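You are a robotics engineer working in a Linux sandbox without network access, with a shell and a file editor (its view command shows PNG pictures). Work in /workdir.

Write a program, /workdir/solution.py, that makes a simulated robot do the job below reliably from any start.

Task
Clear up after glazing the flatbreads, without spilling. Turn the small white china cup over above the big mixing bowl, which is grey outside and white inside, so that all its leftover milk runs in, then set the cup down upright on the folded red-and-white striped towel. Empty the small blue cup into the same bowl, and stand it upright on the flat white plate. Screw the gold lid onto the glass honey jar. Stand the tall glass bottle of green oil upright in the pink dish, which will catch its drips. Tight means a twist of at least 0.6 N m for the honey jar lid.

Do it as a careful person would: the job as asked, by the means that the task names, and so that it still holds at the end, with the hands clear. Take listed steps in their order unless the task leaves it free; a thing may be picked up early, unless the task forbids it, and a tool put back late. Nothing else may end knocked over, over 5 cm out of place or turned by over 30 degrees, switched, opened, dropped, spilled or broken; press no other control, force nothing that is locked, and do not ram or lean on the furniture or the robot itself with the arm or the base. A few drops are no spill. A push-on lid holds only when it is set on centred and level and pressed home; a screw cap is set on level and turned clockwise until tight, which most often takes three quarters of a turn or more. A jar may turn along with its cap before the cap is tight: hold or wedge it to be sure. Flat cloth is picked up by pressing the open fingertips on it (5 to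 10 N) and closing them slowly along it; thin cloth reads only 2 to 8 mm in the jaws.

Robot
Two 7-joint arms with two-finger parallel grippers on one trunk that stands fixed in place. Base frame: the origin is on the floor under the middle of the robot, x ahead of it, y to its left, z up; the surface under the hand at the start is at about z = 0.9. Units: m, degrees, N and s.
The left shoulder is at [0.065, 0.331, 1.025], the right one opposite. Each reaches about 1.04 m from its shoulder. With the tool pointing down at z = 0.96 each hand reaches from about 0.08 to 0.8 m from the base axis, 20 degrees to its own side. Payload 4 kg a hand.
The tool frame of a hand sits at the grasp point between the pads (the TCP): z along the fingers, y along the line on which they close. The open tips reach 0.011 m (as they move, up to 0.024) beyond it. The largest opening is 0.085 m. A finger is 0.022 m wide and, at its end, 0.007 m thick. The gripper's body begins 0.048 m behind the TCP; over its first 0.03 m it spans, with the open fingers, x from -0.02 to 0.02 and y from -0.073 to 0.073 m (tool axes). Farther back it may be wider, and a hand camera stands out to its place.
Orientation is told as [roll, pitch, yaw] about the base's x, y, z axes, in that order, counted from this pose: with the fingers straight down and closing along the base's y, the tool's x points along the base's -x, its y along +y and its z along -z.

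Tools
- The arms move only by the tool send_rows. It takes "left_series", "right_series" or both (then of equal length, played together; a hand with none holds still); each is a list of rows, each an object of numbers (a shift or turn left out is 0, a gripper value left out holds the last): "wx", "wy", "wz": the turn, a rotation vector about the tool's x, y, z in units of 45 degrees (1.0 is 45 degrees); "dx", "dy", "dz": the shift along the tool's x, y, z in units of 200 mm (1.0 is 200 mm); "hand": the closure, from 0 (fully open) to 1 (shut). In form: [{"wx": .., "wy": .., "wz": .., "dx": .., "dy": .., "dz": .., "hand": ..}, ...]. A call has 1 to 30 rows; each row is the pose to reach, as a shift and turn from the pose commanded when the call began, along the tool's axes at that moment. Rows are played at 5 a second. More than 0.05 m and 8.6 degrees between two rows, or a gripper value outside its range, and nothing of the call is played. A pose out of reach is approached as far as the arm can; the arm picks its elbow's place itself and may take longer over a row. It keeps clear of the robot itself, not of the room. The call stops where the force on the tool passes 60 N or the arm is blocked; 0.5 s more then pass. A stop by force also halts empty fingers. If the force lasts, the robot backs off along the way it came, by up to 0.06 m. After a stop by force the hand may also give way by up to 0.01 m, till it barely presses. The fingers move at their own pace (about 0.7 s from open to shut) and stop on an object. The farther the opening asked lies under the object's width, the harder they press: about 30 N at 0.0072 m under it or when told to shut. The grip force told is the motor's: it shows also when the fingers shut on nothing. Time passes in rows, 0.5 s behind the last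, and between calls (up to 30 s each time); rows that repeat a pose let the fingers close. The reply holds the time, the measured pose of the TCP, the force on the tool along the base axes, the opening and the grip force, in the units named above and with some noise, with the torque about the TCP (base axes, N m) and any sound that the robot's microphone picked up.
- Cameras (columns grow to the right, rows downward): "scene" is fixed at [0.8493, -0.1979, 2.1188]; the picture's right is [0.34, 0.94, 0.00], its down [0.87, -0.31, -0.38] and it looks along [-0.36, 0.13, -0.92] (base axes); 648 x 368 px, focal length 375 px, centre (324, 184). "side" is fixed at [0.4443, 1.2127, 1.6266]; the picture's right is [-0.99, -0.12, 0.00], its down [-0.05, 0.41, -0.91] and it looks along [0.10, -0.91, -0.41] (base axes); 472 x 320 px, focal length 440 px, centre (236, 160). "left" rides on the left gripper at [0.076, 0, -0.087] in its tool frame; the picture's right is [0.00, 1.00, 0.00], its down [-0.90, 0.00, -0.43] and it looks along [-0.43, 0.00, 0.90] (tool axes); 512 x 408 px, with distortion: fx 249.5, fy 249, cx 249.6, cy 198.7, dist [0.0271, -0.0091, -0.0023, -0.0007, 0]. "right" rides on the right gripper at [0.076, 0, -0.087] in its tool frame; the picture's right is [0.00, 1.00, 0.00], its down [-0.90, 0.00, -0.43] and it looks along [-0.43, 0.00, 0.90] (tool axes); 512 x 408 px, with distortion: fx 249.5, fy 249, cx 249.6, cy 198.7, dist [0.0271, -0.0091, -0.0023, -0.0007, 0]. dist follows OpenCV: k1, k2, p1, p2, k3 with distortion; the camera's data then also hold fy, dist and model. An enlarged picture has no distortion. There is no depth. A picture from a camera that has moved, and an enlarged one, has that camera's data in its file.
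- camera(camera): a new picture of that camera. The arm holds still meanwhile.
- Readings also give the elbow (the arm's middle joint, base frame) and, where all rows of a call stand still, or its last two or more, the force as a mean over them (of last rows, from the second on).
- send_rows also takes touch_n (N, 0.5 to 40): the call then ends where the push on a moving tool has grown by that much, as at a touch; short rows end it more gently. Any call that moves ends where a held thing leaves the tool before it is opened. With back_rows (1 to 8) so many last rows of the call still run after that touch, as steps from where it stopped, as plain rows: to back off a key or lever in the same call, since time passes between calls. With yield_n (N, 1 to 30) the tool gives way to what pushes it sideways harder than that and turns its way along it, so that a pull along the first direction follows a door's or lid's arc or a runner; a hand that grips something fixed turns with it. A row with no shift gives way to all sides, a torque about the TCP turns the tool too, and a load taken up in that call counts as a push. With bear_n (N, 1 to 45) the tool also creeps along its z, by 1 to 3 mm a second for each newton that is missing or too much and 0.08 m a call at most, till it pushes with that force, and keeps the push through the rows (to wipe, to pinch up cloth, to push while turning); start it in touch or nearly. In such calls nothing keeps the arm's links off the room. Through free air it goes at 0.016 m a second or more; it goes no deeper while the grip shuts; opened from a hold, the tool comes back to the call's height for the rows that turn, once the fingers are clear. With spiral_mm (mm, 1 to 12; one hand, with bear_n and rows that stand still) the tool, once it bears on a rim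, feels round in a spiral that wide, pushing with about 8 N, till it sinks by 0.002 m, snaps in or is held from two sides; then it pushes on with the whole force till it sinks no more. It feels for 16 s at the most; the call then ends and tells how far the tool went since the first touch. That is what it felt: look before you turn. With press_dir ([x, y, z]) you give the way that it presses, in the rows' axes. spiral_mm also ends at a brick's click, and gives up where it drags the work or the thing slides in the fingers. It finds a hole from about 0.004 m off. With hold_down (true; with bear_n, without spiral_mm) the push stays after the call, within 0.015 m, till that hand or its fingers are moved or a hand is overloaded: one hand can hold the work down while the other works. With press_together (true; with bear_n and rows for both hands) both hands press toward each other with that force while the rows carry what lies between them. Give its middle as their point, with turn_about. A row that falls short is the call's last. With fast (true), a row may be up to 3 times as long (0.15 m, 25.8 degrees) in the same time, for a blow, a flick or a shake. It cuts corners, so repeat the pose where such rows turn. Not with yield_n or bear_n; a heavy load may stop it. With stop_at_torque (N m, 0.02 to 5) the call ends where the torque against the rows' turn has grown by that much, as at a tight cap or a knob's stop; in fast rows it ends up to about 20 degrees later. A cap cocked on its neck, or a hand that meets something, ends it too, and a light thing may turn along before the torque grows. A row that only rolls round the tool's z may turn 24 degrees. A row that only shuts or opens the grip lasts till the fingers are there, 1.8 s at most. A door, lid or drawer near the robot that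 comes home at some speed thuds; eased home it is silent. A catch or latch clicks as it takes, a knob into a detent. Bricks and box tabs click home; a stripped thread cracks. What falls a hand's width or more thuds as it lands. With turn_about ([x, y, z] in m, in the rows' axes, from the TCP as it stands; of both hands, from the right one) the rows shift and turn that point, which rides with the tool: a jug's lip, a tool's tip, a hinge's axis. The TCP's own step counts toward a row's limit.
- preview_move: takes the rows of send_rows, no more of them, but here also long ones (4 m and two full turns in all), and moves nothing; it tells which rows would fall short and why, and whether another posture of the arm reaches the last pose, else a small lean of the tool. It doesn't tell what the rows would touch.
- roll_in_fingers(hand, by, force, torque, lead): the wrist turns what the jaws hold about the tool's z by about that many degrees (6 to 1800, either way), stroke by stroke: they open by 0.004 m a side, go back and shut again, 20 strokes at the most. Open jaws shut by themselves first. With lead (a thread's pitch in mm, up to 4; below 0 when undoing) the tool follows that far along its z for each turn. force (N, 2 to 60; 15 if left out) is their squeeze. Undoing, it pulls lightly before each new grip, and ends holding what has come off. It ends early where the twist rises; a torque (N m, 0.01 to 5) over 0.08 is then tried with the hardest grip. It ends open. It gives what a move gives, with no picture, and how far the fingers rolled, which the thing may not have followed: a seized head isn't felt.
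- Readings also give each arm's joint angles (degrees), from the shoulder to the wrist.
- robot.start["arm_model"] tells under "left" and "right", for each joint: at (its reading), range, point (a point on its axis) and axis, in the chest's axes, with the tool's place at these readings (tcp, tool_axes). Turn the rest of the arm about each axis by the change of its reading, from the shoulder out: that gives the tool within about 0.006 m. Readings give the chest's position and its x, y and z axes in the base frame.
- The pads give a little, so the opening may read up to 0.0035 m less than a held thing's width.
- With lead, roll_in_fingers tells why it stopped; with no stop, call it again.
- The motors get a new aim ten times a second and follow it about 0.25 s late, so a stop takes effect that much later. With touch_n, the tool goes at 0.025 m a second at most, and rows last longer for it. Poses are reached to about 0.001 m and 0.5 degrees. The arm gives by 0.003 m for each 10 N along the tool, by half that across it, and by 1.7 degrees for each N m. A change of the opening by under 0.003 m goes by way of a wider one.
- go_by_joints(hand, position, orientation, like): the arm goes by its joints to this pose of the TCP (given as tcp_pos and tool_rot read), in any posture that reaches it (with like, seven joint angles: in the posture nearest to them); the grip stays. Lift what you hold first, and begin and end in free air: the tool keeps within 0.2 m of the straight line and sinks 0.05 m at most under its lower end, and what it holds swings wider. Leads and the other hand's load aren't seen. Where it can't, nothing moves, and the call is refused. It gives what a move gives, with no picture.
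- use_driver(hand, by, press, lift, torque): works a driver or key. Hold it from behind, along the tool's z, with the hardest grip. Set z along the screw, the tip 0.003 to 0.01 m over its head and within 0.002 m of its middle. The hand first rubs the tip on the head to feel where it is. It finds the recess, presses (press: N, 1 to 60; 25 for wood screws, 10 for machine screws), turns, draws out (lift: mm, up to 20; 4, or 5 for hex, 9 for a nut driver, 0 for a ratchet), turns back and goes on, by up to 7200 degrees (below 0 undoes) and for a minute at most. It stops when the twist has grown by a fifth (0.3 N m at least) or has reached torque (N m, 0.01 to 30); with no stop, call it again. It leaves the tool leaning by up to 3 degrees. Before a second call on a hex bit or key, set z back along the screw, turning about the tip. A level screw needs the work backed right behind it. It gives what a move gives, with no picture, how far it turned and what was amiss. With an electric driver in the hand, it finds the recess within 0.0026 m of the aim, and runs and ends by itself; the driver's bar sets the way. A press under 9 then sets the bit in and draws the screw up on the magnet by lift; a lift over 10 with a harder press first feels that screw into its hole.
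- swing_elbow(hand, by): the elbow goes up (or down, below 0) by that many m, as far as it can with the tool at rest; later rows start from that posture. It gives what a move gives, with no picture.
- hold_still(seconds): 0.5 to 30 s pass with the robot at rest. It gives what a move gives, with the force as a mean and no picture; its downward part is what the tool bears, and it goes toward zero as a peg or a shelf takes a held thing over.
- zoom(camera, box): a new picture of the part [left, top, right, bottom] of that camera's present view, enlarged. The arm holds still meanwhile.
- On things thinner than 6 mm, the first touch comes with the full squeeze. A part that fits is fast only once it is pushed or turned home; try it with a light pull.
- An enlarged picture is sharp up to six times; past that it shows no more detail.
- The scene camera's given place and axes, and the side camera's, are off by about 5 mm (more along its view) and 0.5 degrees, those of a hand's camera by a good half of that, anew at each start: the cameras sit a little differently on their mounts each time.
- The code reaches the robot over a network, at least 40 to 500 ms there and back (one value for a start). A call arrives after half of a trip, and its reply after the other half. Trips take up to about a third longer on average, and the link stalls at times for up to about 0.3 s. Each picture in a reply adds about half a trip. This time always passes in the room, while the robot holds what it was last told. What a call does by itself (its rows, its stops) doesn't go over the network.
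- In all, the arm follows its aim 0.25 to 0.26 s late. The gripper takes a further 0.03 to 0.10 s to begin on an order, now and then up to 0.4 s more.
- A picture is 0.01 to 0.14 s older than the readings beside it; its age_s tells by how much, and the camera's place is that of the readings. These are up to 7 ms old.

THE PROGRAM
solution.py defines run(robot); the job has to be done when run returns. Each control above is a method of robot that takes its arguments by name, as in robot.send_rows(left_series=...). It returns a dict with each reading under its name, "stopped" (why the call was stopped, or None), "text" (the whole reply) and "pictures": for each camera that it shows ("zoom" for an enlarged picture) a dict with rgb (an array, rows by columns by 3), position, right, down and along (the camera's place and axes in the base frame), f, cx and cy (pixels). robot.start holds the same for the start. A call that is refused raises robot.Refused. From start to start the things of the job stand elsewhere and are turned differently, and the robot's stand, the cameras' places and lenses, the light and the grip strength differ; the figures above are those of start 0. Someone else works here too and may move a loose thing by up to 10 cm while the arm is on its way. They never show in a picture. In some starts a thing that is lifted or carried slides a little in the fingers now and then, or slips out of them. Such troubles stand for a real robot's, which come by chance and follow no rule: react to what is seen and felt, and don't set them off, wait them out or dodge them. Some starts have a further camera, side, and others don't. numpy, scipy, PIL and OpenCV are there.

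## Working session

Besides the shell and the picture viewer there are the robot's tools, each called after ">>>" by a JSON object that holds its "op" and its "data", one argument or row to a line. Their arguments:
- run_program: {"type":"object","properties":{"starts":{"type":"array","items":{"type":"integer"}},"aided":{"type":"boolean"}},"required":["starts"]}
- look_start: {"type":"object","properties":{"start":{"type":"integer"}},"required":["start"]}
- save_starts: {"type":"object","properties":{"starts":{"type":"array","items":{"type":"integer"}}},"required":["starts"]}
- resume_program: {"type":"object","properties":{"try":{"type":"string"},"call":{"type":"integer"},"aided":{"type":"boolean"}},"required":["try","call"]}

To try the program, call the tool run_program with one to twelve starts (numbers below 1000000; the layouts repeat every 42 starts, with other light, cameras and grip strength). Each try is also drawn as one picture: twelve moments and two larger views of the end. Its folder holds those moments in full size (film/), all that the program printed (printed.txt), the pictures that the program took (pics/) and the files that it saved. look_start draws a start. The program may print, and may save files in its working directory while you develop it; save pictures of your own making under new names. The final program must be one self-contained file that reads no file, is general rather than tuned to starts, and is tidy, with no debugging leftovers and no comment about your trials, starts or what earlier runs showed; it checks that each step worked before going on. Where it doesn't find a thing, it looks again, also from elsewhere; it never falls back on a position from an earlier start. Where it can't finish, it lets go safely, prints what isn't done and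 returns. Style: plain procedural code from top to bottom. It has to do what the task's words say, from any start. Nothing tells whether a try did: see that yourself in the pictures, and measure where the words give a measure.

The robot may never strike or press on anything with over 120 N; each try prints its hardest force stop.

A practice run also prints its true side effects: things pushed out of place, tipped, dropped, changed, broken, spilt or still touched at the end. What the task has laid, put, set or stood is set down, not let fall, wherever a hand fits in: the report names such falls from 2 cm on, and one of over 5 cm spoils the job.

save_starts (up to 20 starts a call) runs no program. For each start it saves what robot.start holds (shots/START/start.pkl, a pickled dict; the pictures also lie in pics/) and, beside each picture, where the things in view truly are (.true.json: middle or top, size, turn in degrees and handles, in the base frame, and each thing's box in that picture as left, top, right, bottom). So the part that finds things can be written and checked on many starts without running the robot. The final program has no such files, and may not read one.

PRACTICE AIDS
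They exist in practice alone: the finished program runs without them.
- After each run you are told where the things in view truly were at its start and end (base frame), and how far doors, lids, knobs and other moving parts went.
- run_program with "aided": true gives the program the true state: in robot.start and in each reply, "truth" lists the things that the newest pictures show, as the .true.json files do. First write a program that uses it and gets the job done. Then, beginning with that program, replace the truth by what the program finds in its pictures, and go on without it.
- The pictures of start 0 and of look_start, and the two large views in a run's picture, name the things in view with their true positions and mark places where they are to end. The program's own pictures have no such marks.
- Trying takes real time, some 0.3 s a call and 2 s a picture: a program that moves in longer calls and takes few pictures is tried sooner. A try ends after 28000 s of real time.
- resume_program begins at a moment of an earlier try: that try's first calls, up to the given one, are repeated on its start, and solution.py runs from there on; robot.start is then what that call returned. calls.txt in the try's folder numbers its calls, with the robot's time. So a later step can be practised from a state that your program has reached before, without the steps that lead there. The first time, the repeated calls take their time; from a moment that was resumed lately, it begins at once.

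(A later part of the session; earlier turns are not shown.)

```bash
cd /workdir; cat parts/50_job.py
```

```text
# ---------------------------------------------------------------- taking and setting down

TURNS = range(-90, 91, 18)
ALL_ROUND = range(-180, 180, 15)


def need(*names):
    """Find these things and the bottle, which the arms must keep away from."""
    find(*dict.fromkeys(names + ("bottle",)))
    for name in names:
        if name not in places:
            raise Trouble(f"cannot find the {name}")


def close_in(hand, name, stages, tolerance=0.015):
    """Look at a thing and go to the end of the first stage, until it stands where it is expected."""
    for _ in range(4):
        off = look_again(hand, name)
        if off < tolerance:
            return
        plan = stages()
        follow(hand, advance(hand, plan, f"to the {name}"), plan[0][1]["point"])
    raise Trouble(f"the {name} does not stay in place")


def grip(hand, name, grasp, narrowest, widest):
    """Shut the fingers on a thing and check that they hold it."""
    width = set_fingers(hand, 0)
    if not narrowest < width < widest:
        set_fingers(hand, min(width + 0.025, FULL_OPENING))
        raise Trouble(f"the fingers missed the {name} (opening {width:.3f} m)")
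    state["held"][hand] = name, dict(grasp, width=width, origin=way_now(hand, grasp["point"]))


def check_hold(hand):
    name, grasp = state["held"][hand]
    if abs(reading(hand, "gripper_width") - grasp["width"]) > 0.004:
        raise Trouble(f"the {name} has slipped")


def lower(hand, point, depth, force):
    """Go down gently by at most depth; True if something was touched."""
    return follow(hand, resolve(way_now(hand, point), to(z=way_now(hand, point)[2] - depth)), point,
                  stride=0.004, touch_n=force)


def release(hand, opening):
    state["held"].pop(hand, None)
    set_fingers(hand, opening)


def level_axes(lean):
    """The heading and the upward direction in the axes of an unrolled tool."""
    sine, cosine = np.sin(np.radians(lean)), np.cos(np.radians(lean))
    return np.array([cosine, 0, sine]), np.array([sine, 0, -cosine])


# ---------------------------------------------------------------- the cups

CUP_HEIGHT, CUP_LEAN, PINCH_OPENING = 0.046, 55, 0.034
CUP_CARRY = TABLE + 0.21
SEAT = {"towel": 0.017, "plate": 0.006, "dish": 0.005}   # height at which things stand on these


def cup_grasp(side):
    """A pinch on the rim to one side of the cup; the work point is the middle of the rim."""
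    ahead, up = level_axes(CUP_LEAN)
    rim = np.array([0, side * 0.039, 0]) + 0.0055 * ahead - 0.003 * up
    return make_grasp(PINCH_OPENING, rim, [*(rim - 0.02 * up), 0.047], 2.0)


def cup_stages(hand, cup, target, grasp):
    """Named stages from above the cup to above its place on the target."""
    side, empty = np.sign(grasp["point"][1]), dict(grasp, load=np.zeros((0, 4)), weight=0.0)
    shut, rim = dict(grasp, opening=0.01), places[cup][2] + CUP_HEIGHT
    free, over, seat = surroundings(hand, [cup]), surroundings(hand, [cup, target]), TABLE + SEAT[target] + CUP_HEIGHT
    start = over if cup in state["done"] else free
    stages = {"hover": ([[to(places[cup], rim + 0.06, back=0.04)]], empty, start),
              "pinch": ([[to(places[cup], rim + 0.03), to(z=rim)]], empty, start),
              "lift": ([[to(z=rim + 0.03), to(z=CUP_CARRY)]], shut, start)}
    if cup not in state["done"]:
        stages.update({
            "near bowl": ([[to(places["bowl"], CUP_CARRY, turn, back=0.12)] for turn in TURNS], shut, free),
            "over bowl": ([[to(places["bowl"], turn=turn)] for turn in (-20, 0, 20)], shut, free),
            "pour": ([[to(z=TABLE + 0.195, turn=turn, lean=70, roll=80 * side), to(z=TABLE + 0.2, lean=76, roll=110 * side),
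                       to(z=TABLE + 0.255, lean=95, roll=168 * side)] for turn in (-25, 0, 25)], shut, free),
            "turn up": ([[to(z=TABLE + 0.22, turn=turn, lean=72, roll=90 * side),
                          to(z=CUP_CARRY, lean=CUP_LEAN, roll=0)] for turn in (-25, 0, 25)], shut, free)})
    stages.update({
        "near target": ([[to(places[target], CUP_CARRY, turn, back=back)] for turn in TURNS for back in (0.1, 0.15)], shut, free),
        "over target": ([[to(places[target], turn=turn), to(z=seat + 0.02)] for turn in (-20, 0, 20)], shut, over),
        "set down": ([[to(z=seat), to(z=seat + 0.08, back=0.05)]], empty, over)})
    return stages


def onward(stages, first):
    names = list(stages)
    return [stages[name] for name in names[names.index(first):]]


def clear_cup(cup, target):
    need(cup, target, "bowl")
    plans = []
    for hand in HANDS:
        for side in (1, -1):
            stages = cup_stages(hand, cup, target, cup_grasp(side))
            plans += search(hand, onward(stages, "pinch"), entry_ways(stages["hover"][0][0][0], ALL_ROUND, [CUP_LEAN]))
    plan = enter(plans, cup)
    hand, grasp = plan["hand"], cup_grasp(np.sign(plan["grasp"]["point"][1]))
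    point = grasp["point"]

    def rest(first):
        return onward(cup_stages(hand, cup, target, grasp), first)

    def ways(stage):
        return advance(hand, rest(stage), f"with the {cup} ({stage})")

    close_in(hand, cup, lambda: rest("hover"))
    above, pinch = ways("pinch")
    follow(hand, above, point, stride=0.02, opening=PINCH_OPENING)
    if follow(hand, pinch, point, stride=0.005, touch_n=6):
        raise Trouble(f"the fingers came down on the {cup}")
    grip(hand, cup, grasp, 0.004, 0.016)
    follow(hand, ways("lift"), point, stride=0.03, eased=5)
    check_hold(hand)
    if cup not in state["done"]:
        follow(hand, ways("near bowl"), point, eased=8)
        close_in(hand, "bowl", lambda: rest("near bowl"), 0.04)
        follow(hand, ways("over bowl"), point, eased=6)
        check_hold(hand)
        follow(hand, ways("pour"), point, swing=6)
        call("hold_still", seconds=2.5)
        check_hold(hand)
        follow(hand, ways("turn up"), point)
        state["done"].add(cup)
    follow(hand, ways("near target"), point, eased=8)
    close_in(hand, target, lambda: rest("near target"), 0.04)
    follow(hand, ways("over target"), point, stride=0.03, eased=5)
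    check_hold(hand)
    if not lower(hand, point, 0.045, 3):
        raise Trouble(f"the {cup} found no footing")
    places[cup] = np.append(way_now(hand, point)[:2], TABLE + SEAT[target])
    release(hand, PINCH_OPENING)
    follow(hand, [resolve(way_now(hand, point), step) for step in
                  (to(z=places[cup][2] + 0.085), to(z=places[cup][2] + 0.14, back=0.07))], point, stride=0.02)
    set_fingers(hand, FULL_OPENING)
    look_again(hand, cup)
    look_by_hand(hand, target)
    if level_distance(places[cup], places[target]) > 0.03:
        raise Trouble(f"the {cup} is not well on the {target}")


# ---------------------------------------------------------------- the lid

CAMERA_AHEAD, SIGHT_HEIGHT = 0.076, 0.083   # a hand's camera looks straight down on a thing from here
LID_GRIP, LID_OPENING = TABLE + 0.021, 0.08
JAR_TOP = TABLE + 0.096
LID_SEATED = JAR_TOP + 0.0135               # height of the TCP when the lid has sunk onto the thread
JAR_GRIP, JAR_LEAN = TABLE + 0.048, 80
TIGHT = 1.0


def centre_of(hand, name):
    """The middle of the lid or jar, finely, from an enlarged picture taken straight above it."""
    foot = places[name]
    picture = enlarge(hand, photograph(hand), foot + SHAPES[name][0][1] * UP, 0.05, 0)
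    if picture is None:
        raise Trouble(f"lost sight of the {name}")
    place, score = fine_spot(name, picture, foot)
    if score < GOOD_SCORE:
        raise Trouble(f"the {name} does not show clearly")
    return place


def lid_stages(hand):
    lid, jar, around = places["lid"], places["jar"], surroundings(hand, ["lid", "jar"])
    empty, full = make_grasp(LID_OPENING), make_grasp(0.06, load=[0, 0, 0.014, 0.03])
    beside = surroundings(hand, ["lid"])
    sight = TABLE + 0.014 + SIGHT_HEIGHT
    return {
        "sight": ([[to(lid, sight, back=CAMERA_AHEAD)]], empty, beside),
        "second sight": ([[to(lid, turn=turn, back=CAMERA_AHEAD)] for turn in (-150, -110, 110, 150)], empty, beside),
        "take": ([[to(lid, LID_GRIP + 0.05, turn), to(z=LID_GRIP)] for turn in range(-60, 61, 30)], empty, beside),
        "lift": ([[to(z=JAR_TOP + 0.06)]], full, beside),
        "sight jar": ([[to(jar, JAR_TOP + SIGHT_HEIGHT, turn, back=CAMERA_AHEAD)] for turn in range(-60, 181, 20)], full, around),
        "over jar": ([[to(jar, JAR_TOP + 0.045), to(z=JAR_TOP + 0.028)]], full, around),
        "screw": ([[to(z=LID_SEATED), to(turn=-160)]], full, around)}


def set_lid_on():
    """Take the lid and set it centred on the jar's neck; gives the hand that holds it."""
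    plans = []
    for hand in HANDS:
        stages = lid_stages(hand)
        plans += search(hand, onward(stages, "second sight"), entry_ways(stages["sight"][0][0][0], ALL_ROUND, [0]))
    hand = enter(plans, "lid")["hand"]

    def rest(first):
        return onward(lid_stages(hand), first)

    def ways(stage):
        return advance(hand, rest(stage), f"with the lid ({stage})")

    # Two sights from different sides tell the lid's true middle and the camera's own error.
    close_in(hand, "lid", lambda: rest("sight"), 0.008)
    first, first_turn = complex(*centre_of(hand, "lid")[:2]), np.exp(1j * np.radians(way_now(hand)[3]))
    follow(hand, ways("second sight"), opening=LID_OPENING)
    second, second_turn = complex(*centre_of(hand, "lid")[:2]), np.exp(1j * np.radians(way_now(hand)[3]))
    error = (first - second) / (first_turn - second_turn)
    if abs(error) > 0.012:
        raise Trouble("the lid moved while it was measured")
    middle = second - error * second_turn
    places["lid"] = np.array([middle.real, middle.imag, TABLE])
    above, down = ways("take")
    follow(hand, above, stride=0.03)
    if follow(hand, down, stride=0.005, touch_n=6):
        raise Trouble("the fingers came down on the lid")
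    call("hold_still", seconds=0.5)
    grip(hand, "lid", make_grasp(0.06, load=[0, 0, 0.014, 0.03]), 0.055, 0.063)
    tcp, tool = measured_pose(hand)
    off_middle = (places["lid"] - tcp)[:2] @ tool[:2, 0]
    follow(hand, ways("lift"), stride=0.03, eased=5)
    follow(hand, ways("sight jar"), eased=6)
    for _ in range(3):
        check_hold(hand)
        close_in(hand, "jar", lambda: rest("sight jar"), 0.008)
        azimuth = way_now(hand)[3]
        middle = complex(*centre_of(hand, "jar")[:2]) - error * np.exp(1j * np.radians(azimuth))
        places["jar"] = np.array([middle.real, middle.imag, TABLE])
        above, low = ways("over jar")
        aim = places["jar"] - off_middle * heading(azimuth)
        follow(hand, [above, resolve(low, to(aim))], stride=0.02, eased=4)
        call("hold_still", seconds=0.5)
        shift(hand, (aim - reading(hand, "tcp_pos")) * [1, 1, 0])
        lower(hand, np.zeros(3), 0.022, 5)
        if way_now(hand)[2] > LID_SEATED + 0.003:
            follow(hand, resolve(way_now(hand), to(turn=-40)), bear_n=8)
        if way_now(hand)[2] < LID_SEATED + 0.003:
            return hand
        shift(hand, 0.04 * UP, stride=0.01)
        follow(hand, ways("sight jar"), eased=6)
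    raise Trouble("the lid does not sink onto the jar's neck")


def screw(hand, degrees, torque, swing):
    """Turn the lid clockwise, pressing lightly, with a new grip when the wrist runs out.

    True if the twist rose to the torque before so many degrees were turned.
    """
    while degrees > 1:
        _, tool, _, axes = forward(hand, joints_now(hand)[None])
        sense = np.sign(axes[0, 6] @ tool[0, :, 2])
        room = np.degrees(state["arms"][hand]["range"][6, 1] - sense * joints_now(hand)[6]) - 12
        if room < min(degrees, 40):
            set_fingers(hand, LID_OPENING)
            follow(hand, resolve(way_now(hand), to(turn=180)))
            grip(hand, "jar", make_grasp(0.06), 0.055, 0.063)
            continue
        stroke = min(degrees, room, 28 * swing)
        if follow(hand, resolve(way_now(hand), to(turn=-stroke)), swing=swing, bear_n=12, stop_at_torque=torque):
            return True
        check_hold(hand)
        degrees -= stroke
    return False


def holding_plans(helper, jar):
    """Plans for the other hand to take the jar from the side."""
    around = surroundings(helper, ["jar", "lid"], partner=True)
    stages = [([[to(jar, JAR_GRIP + 0.012, back=0.07), to(jar, JAR_GRIP, back=0.006)]], make_grasp(), around)]
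    return search(helper, stages, entry_ways(to(jar, JAR_GRIP + 0.055, back=0.1), range(-180, 180, 8), [JAR_LEAN]))


def carry_plans(hand, goal):
    """Plans to carry the jar by its lid, just clear of the table."""
    height = way_now(hand)[2]
    grasp = make_grasp(0.06, load=[[0, 0, 0.045, 0.04], [0, 0, 0.085, 0.04]], weight=5.0)
    options = [[to(z=height + 0.015), to(goal, turn=turn)] for turn in (0, -25, 25)]
    return search(hand, [(options, grasp, surroundings(hand, ["jar", "lid"]))])


def carry_jar(hand, ways):
    follow(hand, ways, stride=0.03, eased=6)
    check_hold(hand)
    lower(hand, np.zeros(3), 0.03, 4)
    places["jar"] = np.append(way_now(hand)[:2], TABLE)


def hold_jar(hand):
    """Have the other hand take the jar, which is first brought within its reach if need be."""
    helper, jar = other_hand(hand), places["jar"]
    toward = azimuth_of(shoulder_of(helper) - jar)
    spots = [jar + distance * heading(toward + turn) for distance in np.arange(0.05, 0.46, 0.05) for turn in (0, -20, -40, 20, 40)]
    for goal in [jar] + [spot for spot in spots if spot[0] > min(jar[0], 0.3) and level_distance(spot, shoulder_of(helper)) < 0.92]:
        carries = carry_plans(hand, goal)
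        if carries and min([plan["cost"] for plan in holding_plans(helper, goal)], default=np.inf) < 70:
            if goal is not jar:
                carry_jar(hand, carries[0]["legs"][0])
            plan = enter(holding_plans(helper, places["jar"]), "jar", partner=True)
            set_fingers(helper, FULL_OPENING)
            if follow(helper, plan["legs"][0], stride=0.005, touch_n=8):
                raise Trouble("the fingers bumped the jar")
            grip(helper, "jar", make_grasp(), 0.062, 0.074)
            return [plan["legs"][0][0], plan["entry"]]
    raise Trouble("the other hand cannot get at the jar")


def take_closed_jar():
    """Take hold of the lid that already sits on the jar; gives the hand."""
    def stages(hand):
        around, jar = surroundings(hand, ["jar", "lid"]), places["jar"]
        return [([[to(jar, JAR_TOP + SIGHT_HEIGHT, back=CAMERA_AHEAD)]], make_grasp(), around),
                ([[to(jar, JAR_TOP + 0.045), to(z=LID_SEATED - 0.002)]], make_grasp(), around),
                ([[to(turn=-90)]], make_grasp(), around)]

    hand = enter([plan for hand in HANDS for plan in
                  search(hand, stages(hand)[1:], entry_ways(stages(hand)[0][0][0][0], ALL_ROUND, [0]))], "jar")["hand"]
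    close_in(hand, "jar", lambda: stages(hand))
    above, down = advance(hand, stages(hand)[1:], "to the jar")
    follow(hand, above, stride=0.03, opening=FULL_OPENING)
    if follow(hand, down, stride=0.005, touch_n=6):
        raise Trouble("the fingers came down on the lid")
    grip(hand, "jar", make_grasp(0.06), 0.055, 0.063)
    return hand


def close_jar():
    if "lid" in state["done"]:
        need("jar")
        hand = take_closed_jar()
    else:
        need("lid", "jar")
        hand = set_lid_on()
        state["done"].add("lid")
        state["held"][hand] = "jar", state["held"][hand][1]
        places.pop("lid")
        screw(hand, 270, 0.3, 8)
    home = places["jar"] = np.append(way_now(hand)[:2], TABLE)
    helper, way_out = other_hand(hand), hold_jar(hand)
    tight = screw(hand, 400, TIGHT, 4) and screw(hand, 30, TIGHT, 2)
    seated = way_now(hand)[2] < LID_SEATED
    release(helper, FULL_OPENING)
    follow(helper, way_out, stride=0.02)
    park(helper, partner=True)
    if not (tight and seated):
        raise Trouble("the lid does not come tight")
    if level_distance(home, places["jar"]) > 0.02:
        for plan in carry_plans(hand, home)[:1]:
            carry_jar(hand, plan["legs"][0])
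    release(hand, FULL_OPENING)
    shift(hand, 0.08 * UP, stride=0.02)


# ---------------------------------------------------------------- the bottle

NECK = TABLE + 0.338
BOTTLE_LIFT, BOTTLE_WEIGHT = 0.057, 16.3
DISH_HEIGHT, DISH_RIM, PUSH_OPENING = 0.041, 0.071, 0.06
IN_PLACE = 0.03
LOADED_REACH = 0.835   # the arm cannot bear the full bottle much farther from its shoulder


def bottle_grasp(lean):
    _, up = level_axes(lean)
    load = [[*(-drop * up), radius] for drop, radius in ((0.08, 0.036), (0.15, 0.047), (0.22, 0.047), (0.29, 0.047))]
    return make_grasp(0.03, load=load, weight=BOTTLE_WEIGHT)


def bottle_stages(hand, lean, dish):
    bottle, full = places["bottle"], bottle_grasp(lean)
    free, over = surroundings(hand, ["bottle"]), surroundings(hand, ["bottle", "dish"])
    return {
        "sight": ([[to(bottle, NECK + 0.07, back=0.13)]], make_grasp(), surroundings(hand)),
        "take": ([[to(bottle, NECK, back=0.07), to(bottle, back=0.004)]], make_grasp(), free),
        "lift": ([[to(z=NECK + BOTTLE_LIFT)]], full, over),
        "carry": ([[to(dish, turn=turn)] for turn in range(-105, 106, 15)], full, over),
        "set down": ([[to(z=NECK + SEAT["dish"])]], full, over),
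        "leave": ([[to(back=0.1)]], make_grasp(), over)}


def bottle_plans(dish):
    plans = []
    for hand in HANDS:
        if level_distance(dish, shoulder_of(hand)) < LOADED_REACH + 0.02:
            for lean in (70, 86):
                stages = bottle_stages(hand, lean, dish)
                plans += search(hand, onward(stages, "take"), entry_ways(stages["sight"][0][0][0], range(-120, 121, 10), [lean]))
    return plans


def dish_can_slide(start, goal):
    path = np.linspace(start, goal, 12)[1:]
    gaps = [np.linalg.norm((path - place)[:, :2], axis=1) - SHAPES[name][0][0]
            for name, place in places.items() if name != "dish"]
    return np.min(gaps + [clutter_distance(path[:, 0], path[:, 1])]) > SHAPES["dish"][0][0] + 0.008


def draw_stages(hand, grasp, goal):
    rim, around = TABLE + DISH_HEIGHT, surroundings(hand, ["dish"])
    return [([[to(places["dish"], rim + 0.06, back=0.04)]], grasp, around),
            ([[to(places["dish"], rim + 0.03), to(z=rim - 0.002)]], grasp, around),
            ([[to(goal), to(z=rim + 0.06)]], grasp, around)]


def draw_plans(goal):
    plans = []
    for hand in HANDS:
        for side in (1, -1):
            stages = draw_stages(hand, make_grasp(PINCH_OPENING, [0, side * DISH_RIM, 0]), goal)
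            plans += search(hand, stages[1:], entry_ways(stages[0][0][0][0], range(-90, 91, 10), (50, 60, 70)))
    return plans


def push_stages(hand, start, goal):
    """Push the dish, with the bottle in it, between the open fingertips."""
    grasp, around = make_grasp(PUSH_OPENING), surroundings(hand, ["dish", "bottle"])
    return [([[to(start, TABLE + 0.09, back=0.125)]], grasp, around),
            ([[to(start, TABLE + 0.027, back=0.1)]], grasp, around),
            ([[to(goal, back=0.08), to(goal, TABLE + 0.09, back=0.14)]], grasp, around)]


def push_plans(start, goal):
    azimuths = azimuth_of(goal - start) + np.array([0, -8, 8, -16, 16])
    return [plan for hand in HANDS for stages in [push_stages(hand, start, goal)]
            for plan in search(hand, stages[1:], entry_ways(stages[0][0][0][0], azimuths, (45, 55, 65)))]


def drawing_choice():
    """Where to slide the dish so that an arm can bear the bottle there, with plans for it; or None."""
    dish, goals, choices = places["dish"], [], []
    for hand in HANDS:
        azimuth = azimuth_of(dish - shoulder_of(hand))
        goals += [(shoulder_of(hand) + reach * heading(azimuth + turn)) * [1, 1, 0] + TABLE * UP
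                  for reach in (LOADED_REACH - 0.01, LOADED_REACH - 0.035) for turn in np.arange(-8, 8.1, 2)]
    goals = sorted((goal for goal in goals if dish_can_slide(dish, goal)), key=lambda goal: level_distance(goal, dish))
    for goal in goals[:10]:
        plans = draw_plans(goal)
        pushes = push_plans(goal, dish) if level_distance(goal, dish) > IN_PLACE else [{"cost": 0}]
        if plans and pushes and bottle_plans(goal):
            choices.append((sum(min(plan["cost"] for plan in part) for part in (plans, pushes)), goal, plans))
            if choices[-1][0] < 60:
                break
    return min(choices, key=lambda choice: choice[0])[1:] if choices else None


def draw_dish(goal, plans):
    """Slide the empty dish to the goal by its rim."""
    dish, plan = places["dish"], enter(plans, "dish")
    hand, grasp = plan["hand"], plan["grasp"]
    close_in(hand, "dish", lambda: draw_stages(hand, grasp, goal))
    if level_distance(dish, places["dish"]) > 0.02:
        raise Trouble("the dish has been moved")
    state.setdefault("dish home", places["dish"])
    above, pinch = advance(hand, draw_stages(hand, grasp, goal)[1:], "to the dish")
    follow(hand, above, grasp["point"], stride=0.02, opening=PINCH_OPENING)
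    if follow(hand, pinch, grasp["point"], stride=0.005, touch_n=6):
        raise Trouble("the fingers came down on the dish")
    grip(hand, "dish", grasp, 0.004, 0.016)
    follow(hand, resolve(pinch, to(goal)), grasp["point"], stride=0.02, eased=8)
    places["dish"] = goal
    release(hand, PINCH_OPENING)
    shift(hand, 0.06 * UP, stride=0.02)
    set_fingers(hand, FULL_OPENING)
    park(hand)


def hanging_offset(hand):
    """How far the held bottle's weight hangs beside the TCP."""
    offsets = []
    for _ in range(3):
        call("hold_still", seconds=0.5)
        offsets.append(np.cross(reading(hand, "ft_torque"), UP) / BOTTLE_WEIGHT)
    return np.mean(offsets, axis=0)


def carry_bottle(plans, aside=None):
    """Take the bottle by its neck and stand it in the dish, or else on the spot aside."""
    plan = enter(plans, "bottle")
    hand, lean = plan["hand"], plan["entry"][4]

    def goal():
        return places["dish"] if aside is None else aside

    def rest(first):
        return onward(bottle_stages(hand, lean, goal()), first)

    def ways(stage):
        return advance(hand, rest(stage), f"with the bottle ({stage})")

    set_fingers(hand, FULL_OPENING)
    close_in(hand, "bottle", lambda: rest("sight"), 0.02)
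    before, neck = ways("take")
    follow(hand, before, stride=0.025)
    if follow(hand, neck, stride=0.005, touch_n=4):
        raise Trouble("the fingers bumped the bottle")
    grip(hand, "bottle", bottle_grasp(lean), 0.025, 0.035)
    follow(hand, ways("lift"), eased=12)
    if reading(hand, "contact_force")[2] > -0.6 * BOTTLE_WEIGHT:
        raise Trouble("the bottle did not come up")
    look_from_above("dish")
    follow(hand, ways("carry"), eased=30)
    for _ in range(3):
        check_hold(hand)
        look_from_above("dish")
        aim = goal() - np.clip(1.2 * hanging_offset(hand), -0.015, 0.015)
        follow(hand, resolve(way_now(hand), to(aim)), eased=10)
        if lower(hand, np.zeros(3), BOTTLE_LIFT + 0.015, 13) and way_now(hand)[2] < NECK + 0.02:
            break
        follow(hand, resolve(way_now(hand), to(z=NECK + BOTTLE_LIFT)), eased=10)
    else:
        raise Trouble("the bottle finds no footing")
    places["bottle"] = np.append(way_now(hand)[:2], TABLE)
    release(hand, FULL_OPENING)
    follow(hand, resolve(way_now(hand), to(back=0.1)), stride=0.02)
    park(hand)


def make_room():
    """Stand the bottle on a bare spot from which it no longer bars the way to the dish."""
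    bottle = places["bottle"]
    away = azimuth_of(bottle - places["dish"])
    for spot in [bottle + distance * heading(away + turn) for distance in (0.14, 0.2, 0.26) for turn in (0, -35, 35, -70, 70)]:
        plans = bottle_plans(spot) if is_bare(spot, "bottle") else []
        places["bottle"] = spot
        helps = plans and drawing_choice()
        places["bottle"] = bottle
        if helps:
            return carry_bottle(plans, spot)
    raise Trouble("the dish is too far for the bottle, and there is no room to draw it near")


def stand_bottle():
    for _ in range(5):
        need("bottle", "dish")
        if level_distance(places["bottle"], places["dish"]) < 0.04:
            return
        if plans := bottle_plans(places["dish"]):
            carry_bottle(plans)
        elif choice := drawing_choice():
            draw_dish(*choice)
        else:
            make_room()
    raise Trouble("the bottle is not in the dish")


def return_dish():
    """Push the dish back to its place, if it had to be drawn near."""
    home = state.get("dish home")
    if home is None or level_distance(home, places["dish"]) < IN_PLACE:
        return
    need("dish")
    hand = enter(push_plans(places["dish"], home), "dish")["hand"]
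    set_fingers(hand, PUSH_OPENING)
    look_by_hand(hand, "dish", 0.03)
    follow(hand, advance(hand, push_stages(hand, places["dish"], home)[1:], "to the dish"), stride=0.005, touch_n=6)
    there, away = advance(hand, push_stages(hand, places["dish"], home)[2:], "behind the dish")
    if follow(hand, there, stride=0.005, touch_n=25):
        raise Trouble("the dish does not slide")
    follow(hand, away, stride=0.02)
    places["bottle"] = places["bottle"] + home - places["dish"]
    places["dish"] = home
    park(hand)
    need("dish")
    if level_distance(home, places["dish"]) > IN_PLACE:
        raise Trouble("the dish is not back in its place")


# ---------------------------------------------------------------- the job

def put_back(hand):
    """Set down what a hand still holds, where it was taken if it can get there, and clear off."""
    name, grasp = state["held"][hand]
    point, origin = grasp["point"], grasp["origin"]
    if reading(hand, "gripper_width") > grasp["width"] - 0.004 and name not in ("jar", "dish"):
        way = way_now(hand, point)
        options = [[to(z=max(way[2], origin[2] + 0.05), lean=origin[4], roll=0), to(origin, turn=turn), to(z=origin[2] + 0.02)]
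                   for turn in TURNS]
        for plan in search(hand, [(options, grasp, surroundings(hand, [name]))])[:1]:
            follow(hand, plan["legs"][0], point, stride=0.03, eased=10)
        lower(hand, point, way_now(hand, point)[2] - origin[2] + 0.02, 3 + 0.6 * grasp["weight"])
        places[name] = np.append(way_now(hand, point)[:2], TABLE)
    release(hand, PINCH_OPENING if name in CUPS + ("dish",) else FULL_OPENING)


def clear_off():
    """Let go of everything safely and take both arms away."""
    for hand in sorted(HANDS, key=lambda hand: -way_now(hand)[4]):
        try:
            if hand in state["held"]:
                put_back(hand)
            if np.abs(joints_now(hand) - park_posture(hand)).max() > 0.4:
                level = way_now(hand)[4] > 65
                if way_now(hand)[2] < TABLE + 0.14 or level:
                    follow(hand, resolve(way_now(hand), to(z=way_now(hand)[2] + (0.02 if level else 0.07), back=0.09 * level)),
                           stride=0.02)
                set_fingers(hand, FULL_OPENING)
                park(hand, partner=True)
        except Trouble as trouble:
            print(f"While clearing off: {trouble}.")


def run(robot):
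    begin(robot)
    draw_back()
    survey()
    steps = [("empty the white cup into the bowl and stand it on the towel", clear_cup, ("white cup", "towel")),
             ("empty the blue cup into the bowl and stand it on the plate", clear_cup, ("blue cup", "plate")),
             ("screw the lid onto the honey jar", close_jar, ()),
             ("stand the oil bottle in the dish", stand_bottle, ()),
             ("have the dish in its place", return_dish, ())]
    undone = []
    for words, step, things in steps:
        for _ in range(4):
            try:
                step(*things)
                break
            except Trouble as trouble:
                print(f"Trying to {words}: {trouble}.")
            finally:
                clear_off()
        else:
            undone.append(words)
    print("Not done: " + "; ".join(undone) + "." if undone else "All done.")
```

```bash
cd /workdir; cat dev/aid.py; cat dev/fake.py; cat dev/all.sh; cat dev/vis.py dev/looks.py dev/t_looks.py dev/t_held.py
```

```text
# ================================================================ DEV AID (aided runs only)
import json, time, traceback
_NAMES = {'stoneware mixing bowl': 'bowl', 'folded tea towel': 'towel', 'side plate': 'plate', 'deep dish': 'dish',
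          'honey jar': 'jar', 'honey jar lid': 'lid', 'olive oil bottle': 'bottle'}
_TRUE, _N, _LOG, _MODE = {}, [0, None], open('log.txt', 'w'), 'AIDMODE'
_call0, _spot0, _fine0, _run0, _enter0 = call, spot, fine_spot, run, enter


def _log(*a):
    print(*a, file=_LOG, flush=True)


def _take(o):
    cups = [t for t in o.get('truth', ()) if t['name'] == 'ramekin']
    new = {_NAMES[t['name']]: t for t in o.get('truth', ()) if t['name'] in _NAMES}
    if len(cups) == 2:
        new['white cup'], new['blue cup'] = cups
    elif cups and 'white cup' in _TRUE:
        new[min(CUPS, key=lambda c: level_distance(_TRUE[c]['centre'], cups[0]['centre']))] = cups[0]
    held = [h for h, _ in state['held'].values()]
    for k, t in new.items():
        if k in _TRUE and k not in held and level_distance(t['centre'], _TRUE[k]['centre']) > 0.006:
            _log('   MOVED', k, _TRUE[k]['centre'], '->', t['centre'], 'tilt', t['tilt'])
    _TRUE.update(new)


def call(control, **a):
    _N[0] += 1
    try:
        r = _call0(control, **a)
    except Refusal as e:
        _N[0] -= 1
        _log('REFUSED', control, a, e)
        raise
    if 'truth' in r and r.get('pictures'):
        _take(r)
    for p in r.get('pictures', {}).values():
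        p['n'] = _N[0]
        p['cam'] = a.get('camera', '?') + ('Z' if control == 'zoom' else '')
        p['truth'] = {k: [*t['centre'][:2], t['foot_top_z'][0], t['tilt']] for k, t in _TRUE.items()}
    if 'time' in r and control != 'camera':
        h = a.get('hand') or next((k[:-7] for k in a if k.endswith('_series')), None) or _N[1] or 'left'
        _N[1] = h
        fn = [f.name for f in traceback.extract_stack()[:-1] if f.name not in ('follow', 'shift', '<module>')][-2:]
        _log(_N[0], 't%.1f' % r['time'], '/'.join(fn), h[0], len(a.get(h + '_series', ())), 'p', r[h + '_tcp_pos'], 'r', r[h + '_tool_rot'], 'F', r[h + '_contact_force'], 'T', r[h + '_ft_torque'],
             'w', r[h + '_gripper_width'], 'q', [round(x) for x in r[h + '_joint angles']],
             {k: v for k, v in r.items() if (k not in state['robot'].start or k == 'stopped' and v) and 'joints allow' not in k and 'mean' not in k and k != 'truth'} or '')
    return r


def _judge(kind, name, picture, near, reach, place, score):
    t = picture.get('truth', {}).get(name)
    if t is None:
        _log('   look', kind, name, picture.get('cam'), picture.get('n'), 'score %.2f' % score, place.round(4))
        return place, score
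    if name in CUPS and _MODE != 'truth':
        t = min((picture['truth'][c] for c in CUPS), key=lambda q: level_distance(q, place))
    true = np.array([t[0], t[1], near[2]])
    _log('   look', kind, name, picture['cam'], picture['n'], 'err', ((place - true)[:2] * 1000).round(1), 'score %.2f' % score, 'off %.0f' % (level_distance(near, true) * 1000))
    with open('looks.jsonl', 'a') as f:
        print(json.dumps(dict(kind=kind, name=name, n=picture['n'], cam=picture['cam'], near=near.tolist(), reach=reach, truth=picture['truth'], place=place.tolist(), score=score)), file=f)
    if _MODE == 'truth' and kind == 'spot':
        good = score > GOOD_SCORE and level_distance(place, true) < (0.006 if 'scene' not in picture['cam'] else 0.0)
        if not good:
            return (true, 0.9) if level_distance(near, true) < reach else (place, 0.0)
    return place, score


def spot(name, picture, near, reach, taken=()):
    return _judge('spot', name, picture, near, reach, *_spot0(name, picture, near, reach, taken))


def fine_spot(name, picture, near):
    return _judge('fine', name, picture, near, 0.012, *_fine0(name, picture, near))


def enter(plans, name, partner=False):
    p = _enter0(plans, name, partner)
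    _log('== ENTER', name, p['hand'], 'cost %.0f' % p['cost'], p['entry'].round(3), p['grasp']['point'].round(3))
    return p


def run(robot):
    state['held'] = {}
    _take(robot.start)
    _print = print
    globals()['print'] = lambda *a, **k: (_print(*a, **k), 'file' in k or _print('!!!!', *a, file=_LOG, flush=True))
    _run0(robot)
    call('camera', camera='scene')
    print('blueness', {k: round(v, 3) for k, v in state['blueness'].items()}, 'cpu %.0f' % time.process_time())
# kinematic stand-in with crude contacts: python3 dev/fake.py solution.py START [seed for moving things]
import sys,glob,pickle,json,time,os
exec(open(sys.argv[1]).read())
NAMES={'stoneware mixing bowl':'bowl','folded tea towel':'towel','side plate':'plate','deep dish':'dish','honey jar':'jar','honey jar lid':'lid','olive oil bottle':'bottle'}
def truth(s):
    out={}
    for f in glob.glob(f'/workdir/shots/{s}/pics/000_*.true.json'):
        T=json.load(open(f))['things']
        for t in T:
            if t['name'] in NAMES: out[NAMES[t['name']]]=np.array([*t['centre'][:2],TABLE])
        c=[t for t in T if t['name']=='ramekin']
        if len(c)==2: out['white cup'],out['blue cup']=[np.array([*t['centre'][:2],TABLE]) for t in c]
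    return out
class Fake:
    class Refused(Exception): pass
    def __init__(s,n):
        s.start=pickle.load(open(f'/workdir/shots/{n}/start.pkl','rb'))
        s.W={}
        for m in (n+42,n-42,n):
            if os.path.exists(f'/workdir/shots/{m}'): s.W.update(truth(m))
        s.q={h:np.radians(s.start[h+'_joint angles']) for h in HANDS}; s.t=0; s.w={h:0.085 for h in HANDS}; s.held={}; s.turned=0; s.on=False; s.calls=0; s.pics=0; s.gbj=0
    def pose(s,h):
        p,R,_,_=forward(h,s.q[h][None]); return p[0],R[0]
    def rd(s,**extra):
        o={k:v for k,v in s.start.items() if k!='pictures'}; o['time']=round(s.t,1); s.calls+=1
        for h in s.q:
            p,R=s.pose(h); o[h+'_tcp_pos']=p.round(4).tolist(); o[h+'_tool_rot']=Rotation.from_matrix(R@TOOL_DOWN).as_euler('xyz',degrees=True).round(1).tolist(); o[h+'_joint angles']=np.degrees(s.q[h]).round(1).tolist()
            o[h+'_gripper_width']=s.w[h]; o[h+'_ft_torque']=[0,0,0]; o[h+'_contact_force']=[0,0,{'bottle':-16.3,'jar':-5}.get(s.held.get(h,[0])[0],0)]
        o.update(extra); return o
    def support(s,n):
        p=s.W[n]
        for a,b in PAIRS:
            if a==n and level_distance(p,s.W[b])<(0.003 if n=='lid' else 0.04): return TABLE+{'towel':0.017,'plate':0.006,'dish':0.005,'jar':0.0885}[b]
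        return TABLE
    def fingers(s,h,c):
        want=0.085*(1-c); p,R=s.pose(h)
        if h in s.held:
            if want>s.w[h]: s.held.pop(h); s.w[h]=want
            return
        s.w[h]=want
        if c<0.99: return
        for n,pl in s.W.items():
            d=level_distance(p,pl); z=p[2]-pl[2]
            w=(0.0088 if 'cup' in n and abs(d-0.04)<0.012 and z<0.055 else 0.0084 if n=='dish' and abs(d-0.071)<0.012 and z<0.05 else 0.059 if n=='lid' and d<0.01 and z<0.03 else
               0.068 if n=='jar' and d<0.015 and z<0.07 else 0.03 if n=='bottle' and d<0.015 and 0.3<z<0.36 else None)
            if w: s.w[h]=w; s.held[h]=(n,R.T@(pl-p)); return
    def send_rows(s,**k):
        for h in s.q:
            if h+'_series' not in k: continue
            p0,R0=s.pose(h); s.t+=0.6; lp,lR=p0,R0
            assert len(k[h+'_series'])<=30
            for i,r in enumerate(k[h+'_series']):
                s.t+=0.2
                p=p0+R0@[0.2*r.get(a,0) for a in('dx','dy','dz')]; R=R0@Rotation.from_rotvec([45*r.get(a,0) for a in('wx','wy','wz')],degrees=True).as_matrix()
                dv=Rotation.from_matrix(lR.T@R).as_rotvec(degrees=True)
                if np.linalg.norm(p-lp)>0.0501 or np.linalg.norm(dv)>8.6: print('!!row too long',np.linalg.norm(p-lp),dv); raise s.Refused('long')
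                lp,lR=p,R
                n=s.held.get(h,[None])[0]; stop=False
                if n and 'touch_n' in k:
                    foot=p+R@s.held[h][1]; sup=s.support(n) if not(n=='lid' and s.on) else TABLE+0.0857
                    if foot[2]<sup: p=p+(sup-foot[2])*UP; stop=True; s.on|=n=='lid'
                if n=='lid' and s.on and 'bear_n' in k:
                    s.turned+=dv[2]; p=p.copy(); p[2]=TABLE+0.1095-0.0028*min(s.turned,270)/270
                    stop='stop_at_torque' in k and s.turned>(272 if k['stop_at_torque']>0.5 else 262)
                q,e=inverse(h,s.q[h][None],p[None],R[None],8); s.q[h]=q[0]; rg=state['arms'][h]['range']
                if e[0]>0.002 or (q<rg[:,0]-0.02).any() or (q>rg[:,1]+0.02).any(): print('!!short',h,e,np.degrees(q).round())
                if n:
                    s.W[n]=p+R@s.held[h][1]
                    if n=='lid' and s.on: s.W['jar']=s.W['lid']-0.0857*UP
                elif 'touch_n' in k and 0.05<s.w[h]<0.07 and p[2]<TABLE+0.04 and level_distance(p,s.W['dish'])<0.08:
                    d=R[:,2]*[1,1,0]; mv=(p+0.08*d/np.linalg.norm(d)-s.W['dish'])*[1,1,0]; s.W['dish']=s.W['dish']+mv; s.W['bottle']=s.W['bottle']+mv
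                if 'hand' in r: s.fingers(h,r['hand'])
                if stop: return s.rd(**{f'stopped in row {i} ({h} hand)':'as asked'})
        return s.rd()
    def go_by_joints(s,hand,position,orientation,like):
        d=0.7+np.abs(np.degrees(s.q[hand])-like).max()/21; s.t+=d; s.gbj+=d; s.q[hand]=np.radians(like); return s.rd()
    def camera(s,**k): s.pics+=1; return {'pictures':{k['camera']:s.start['pictures'][k['camera']]}}
    def hold_still(s,seconds): s.t+=seconds; return s.rd()
    def zoom(s,**k): s.pics+=1; return {'pictures':{'zoom':s.start['pictures']['scene']}}
def spot(name,picture,near,reach,taken=()):
    p=R.W[name]; return np.array([*p[:2],near[2]]),(0.9 if level_distance(p,near)<reach else 0)
def fine_spot(name,picture,near): return spot(name,picture,near,0.012)
def enlarge(camera,picture,*a): R.pics+=1; return picture
def blueness(picture,place): return 0.1*(level_distance(place,R.W['blue cup'])<0.01)
_enter=enter
def enter(plans,name,partner=False):
    p=_enter(plans,name,partner); LOG.append('%s:%s%d'%(name[:5],p['hand'][0],p['cost'])); return p
if __name__=='__main__':
    np.set_printoptions(precision=3,suppress=True,linewidth=200)
    for n in sys.argv[2].split(','):
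        LOG=[]; t=time.process_time(); R=Fake(int(n)); print('start',n); run(R); print('   cpu %.0f sim %.0f (joints %.0f) calls %d pics %d'%(time.process_time()-t,R.t,R.gbj,R.calls,R.pics),*LOG,flush=True)
#!/bin/bash
cd /workdir; export OMP_NUM_THREADS=1 OPENBLAS_NUM_THREADS=1
A=$(echo $1 | tr ',' '\n' | awk 'NR%2==1' | paste -sd,); B=$(echo $1 | tr ',' '\n' | awk 'NR%2==0' | paste -sd,)
timeout 570 python3 dev/fake.py built.py $A $2 > /tmp/f0.txt 2>&1 &
[ -n "$B" ] && timeout 570 python3 dev/fake.py built.py $B $2 > /tmp/f1.txt 2>&1 || : > /dev/null
wait
cat /tmp/f0.txt /tmp/f1.txt | cut -c1-200 | uniq | awk '/^start/{printf "%s ", $0; next} /^All done/{printf "OK"; next} {print}'
import sys,glob,json,pickle,time,os
for f in sorted(glob.glob('/workdir/parts/[0-4]*.py')): exec(open(f).read())
np.set_printoptions(precision=3,suppress=True,linewidth=220)
NAMES={'stoneware mixing bowl':'bowl','folded tea towel':'towel','side plate':'plate','deep dish':'dish','honey jar':'jar','honey jar lid':'lid','olive oil bottle':'bottle'}
def truth(s):
    out={}
    for f in glob.glob(f'/workdir/shots/{s}/pics/000_*.true.json'):
        T=json.load(open(f))['things']
        for t in T:
            if t['name'] in NAMES: out[NAMES[t['name']]]=np.array([*t['centre'][:2],TABLE])
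        c=[t for t in T if t['name']=='ramekin']
        if len(c)==2: out['white cup'],out['blue cup']=[np.array([*t['centre'][:2],TABLE]) for t in c]
    return out
def load(png):
    d=json.load(open(png[:-4]+'.json')); d={k:(np.array(v) if isinstance(v,list) else v) for k,v in d.items()}
    d['rgb']=cv2.imread(png)[...,::-1].copy(); return develop(d)
exec(open('/workdir/dev/vis.py').read())
def looks(pattern='runs/01[3-9]_start*'):
    """every logged look with the file of its picture"""
    out=[]
    for run in sorted(glob.glob(pattern)):
        if not os.path.exists(run+'/looks.jsonl'): continue
        calls=[l.split() for l in open(run+'/calls.txt')]
        pics=[f for f in sorted(glob.glob(run+'/pics/*.png')) if not os.path.basename(f).startswith('000')]
        files=dict(zip([int(c[0]) for c in calls if c[3] in('camera','zoom')],pics))
        for l in open(run+'/looks.jsonl'):
            d=json.loads(l); d.update(run=run,s=int(run.split('start')[1]),file=files.get(d['n']),near=np.array(d['near']))
            d['true']=np.array([*d['truth'][d['name']][:2],d['near'][2]])
            if d['file']: out.append(d)
    return out
def sheet(out,ims,ncol,H):
    ims=[cv2.resize(i,None,fx=H/i.shape[0],fy=H/i.shape[0],interpolation=cv2.INTER_AREA) for i in ims]
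    h=max(i.shape[0] for i in ims); w=max(i.shape[1] for i in ims)
    M=np.zeros((h*((len(ims)+ncol-1)//ncol),w*ncol,3),np.uint8)
    for k,i in enumerate(ims): M[(k//ncol)*h:(k//ncol)*h+i.shape[0],(k%ncol)*w:(k%ncol)*w+i.shape[1]]=i
    cv2.imwrite(out,M[...,::-1])
def draw_circle(im,p,c,r,col=(0,255,0)):
    a=np.linspace(0,2*np.pi,40); P=c+r*np.column_stack([np.cos(a),np.sin(a),0*a]); u,v=project(p,P)
    cv2.polylines(im,[np.int32(np.column_stack([u-0.5,v-0.5])*16)],False,col,1,cv2.LINE_AA,4)
import json,sys,glob,numpy as np,collections
D=collections.defaultdict(list)
for run in sys.argv[1:]:
    L=[json.loads(l) for l in open(run+'/looks.jsonl')]
    def err(d):
        t=d['truth']; c=[t[d['name']]] if 'cup' not in d['name'] else [t['white cup'],t['blue cup']]
        return min(((np.array(d['place'][:2])-q[:2])*1000 for q in c),key=np.linalg.norm)
    off=np.median([err(d) for d in L[:18] if d['cam']=='sceneZ'],axis=0)
    for d in L:
        e=err(d)-(off if 'scene' in d['cam'] else 0); cam=d['cam'] if 'scene' in d['cam'] else 'hand'+d['kind'][0]
        D[(d['name'],cam)].append((np.linalg.norm(e),d['score'],run.split('start')[1],d['n']))
    print(run,off.round(1))
for k,v in sorted(D.items()):
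    e=np.array([x[0] for x in v]); s=np.array([x[1] for x in v])
    print('%-10s %-7s n%3d err med %4.1f max %5.1f score min %.2f med %.2f '%(*k,len(v),np.median(e),e.max(),s.min(),np.median(s)),' '.join('%s#%d:%.0f/%.2f'%(x[2],x[3],x[0],x[1]) for x in sorted(v,reverse=True)[:6] if x[0]>8 or x[1]<0.5))
import json,re,sys,glob,numpy as np
from scipy.spatial.transform import Rotation
np.set_printoptions(precision=1,suppress=True,linewidth=200)
for run in sys.argv[1:]:
    L={}
    for l in open(run+'/log.txt'):
        m=re.match(r'(\d+) t\S+ (\S+) (.) \d+ p (\[.*?\]) r (\[.*?\]) F (\[.*?\]) T (\[.*?\]) w (\S+)',l)
        if m: L[int(m[1])]=(m[2],np.array(eval(m[4])),np.array(eval(m[5])),float(m[8]))
    seen=set(); print(run)
    for l in open(run+'/looks.jsonl'):
        d=json.loads(l); ks=[k for k in L if k<d['n']]
        if not ks or max(ks) in seen: continue
        seen.add(max(ks)); fn,p,r,w=L[max(ks)]; R=Rotation.from_euler('xyz',r,degrees=True).as_matrix()@np.diag([-1,1,-1])
        for n,t in d['truth'].items():
            if t[2]>0.93 and n!='lid' or n=='lid' and t[2]>1.0: print('   ',d['n'],n,'w %.1f'%(w*1000),'xy rel',((np.array(t[:2])-p[:2])@np.array([R[:2,1],[R[1,1],-R[0,1]]]).T)*1000,'foot %.1f'%((t[2]-p[2])*1000),'tilt',t[3])
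```

```bash
cd /workdir; ls runs | tail -20; cat runs/013_start3/printed.txt | tail -30; ls runs/013_start3/pics | head -80; du -sh runs; df -h . | tail -1
```

```text
011_start21
011_start26
011_start44
011_start57
012_start10
012_start11
012_start17
012_start27
012_start35
012_start39
012_start59
012_start8
013_start0
013_start12
013_start17
013_start21
013_start3
013_start30
013_start39
013_start8
Trying to empty the white cup into the bowl and stand it on the towel: the white cup has slipped.
Trying to empty the white cup into the bowl and stand it on the towel: the fingers came down on the white cup.
Trying to empty the white cup into the bowl and stand it on the towel: the fingers came down on the white cup.
Trying to empty the white cup into the bowl and stand it on the towel: the fingers came down on the white cup.
Not done: empty the white cup into the bowl and stand it on the towel.
blueness {'white cup': 0.017, 'blue cup': 0.053} cpu 17
000_left.json
000_left.png
000_right.json
000_right.png
000_scene.json
000_scene.png
000_side.json
000_side.png
005_scene.json
005_scene.png
006_zoom.json
006_zoom.png
007_zoom.json
007_zoom.png
008_zoom.json
008_zoom.png
009_zoom.json
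009_zoom.png
010_zoom.json
010_zoom.png
011_zoom.json
011_zoom.png
012_zoom.json
012_zoom.png
013_zoom.json
013_zoom.png
014_zoom.json
014_zoom.png
015_scene.json
015_scene.png
016_zoom.json
016_zoom.png
017_zoom.json
017_zoom.png
018_zoom.json
018_zoom.png
019_zoom.json
019_zoom.png
025_right.json
025_right.png
033_right.json
033_right.png
041_right.json
041_right.png
051_scene.json
051_scene.png
052_zoom.json
052_zoom.png
053_zoom.json
053_zoom.png
054_zoom.json
054_zoom.png
055_zoom.json
055_zoom.png
056_zoom.json
056_zoom.png
060_right.json
060_right.png
069_scene.json
069_scene.png
070_zoom.json
070_zoom.png
071_zoom.json
071_zoom.png
072_zoom.json
072_zoom.png
073_zoom.json
073_zoom.png
077_right.json
077_right.png
087_scene.json
087_scene.png
088_zoom.json
088_zoom.png
089_zoom.json
089_zoom.png
090_zoom.json
090_zoom.png
091_zoom.json
091_zoom.png
385M	runs
/dev/vda        252G  2.0G   80G   3% /
```

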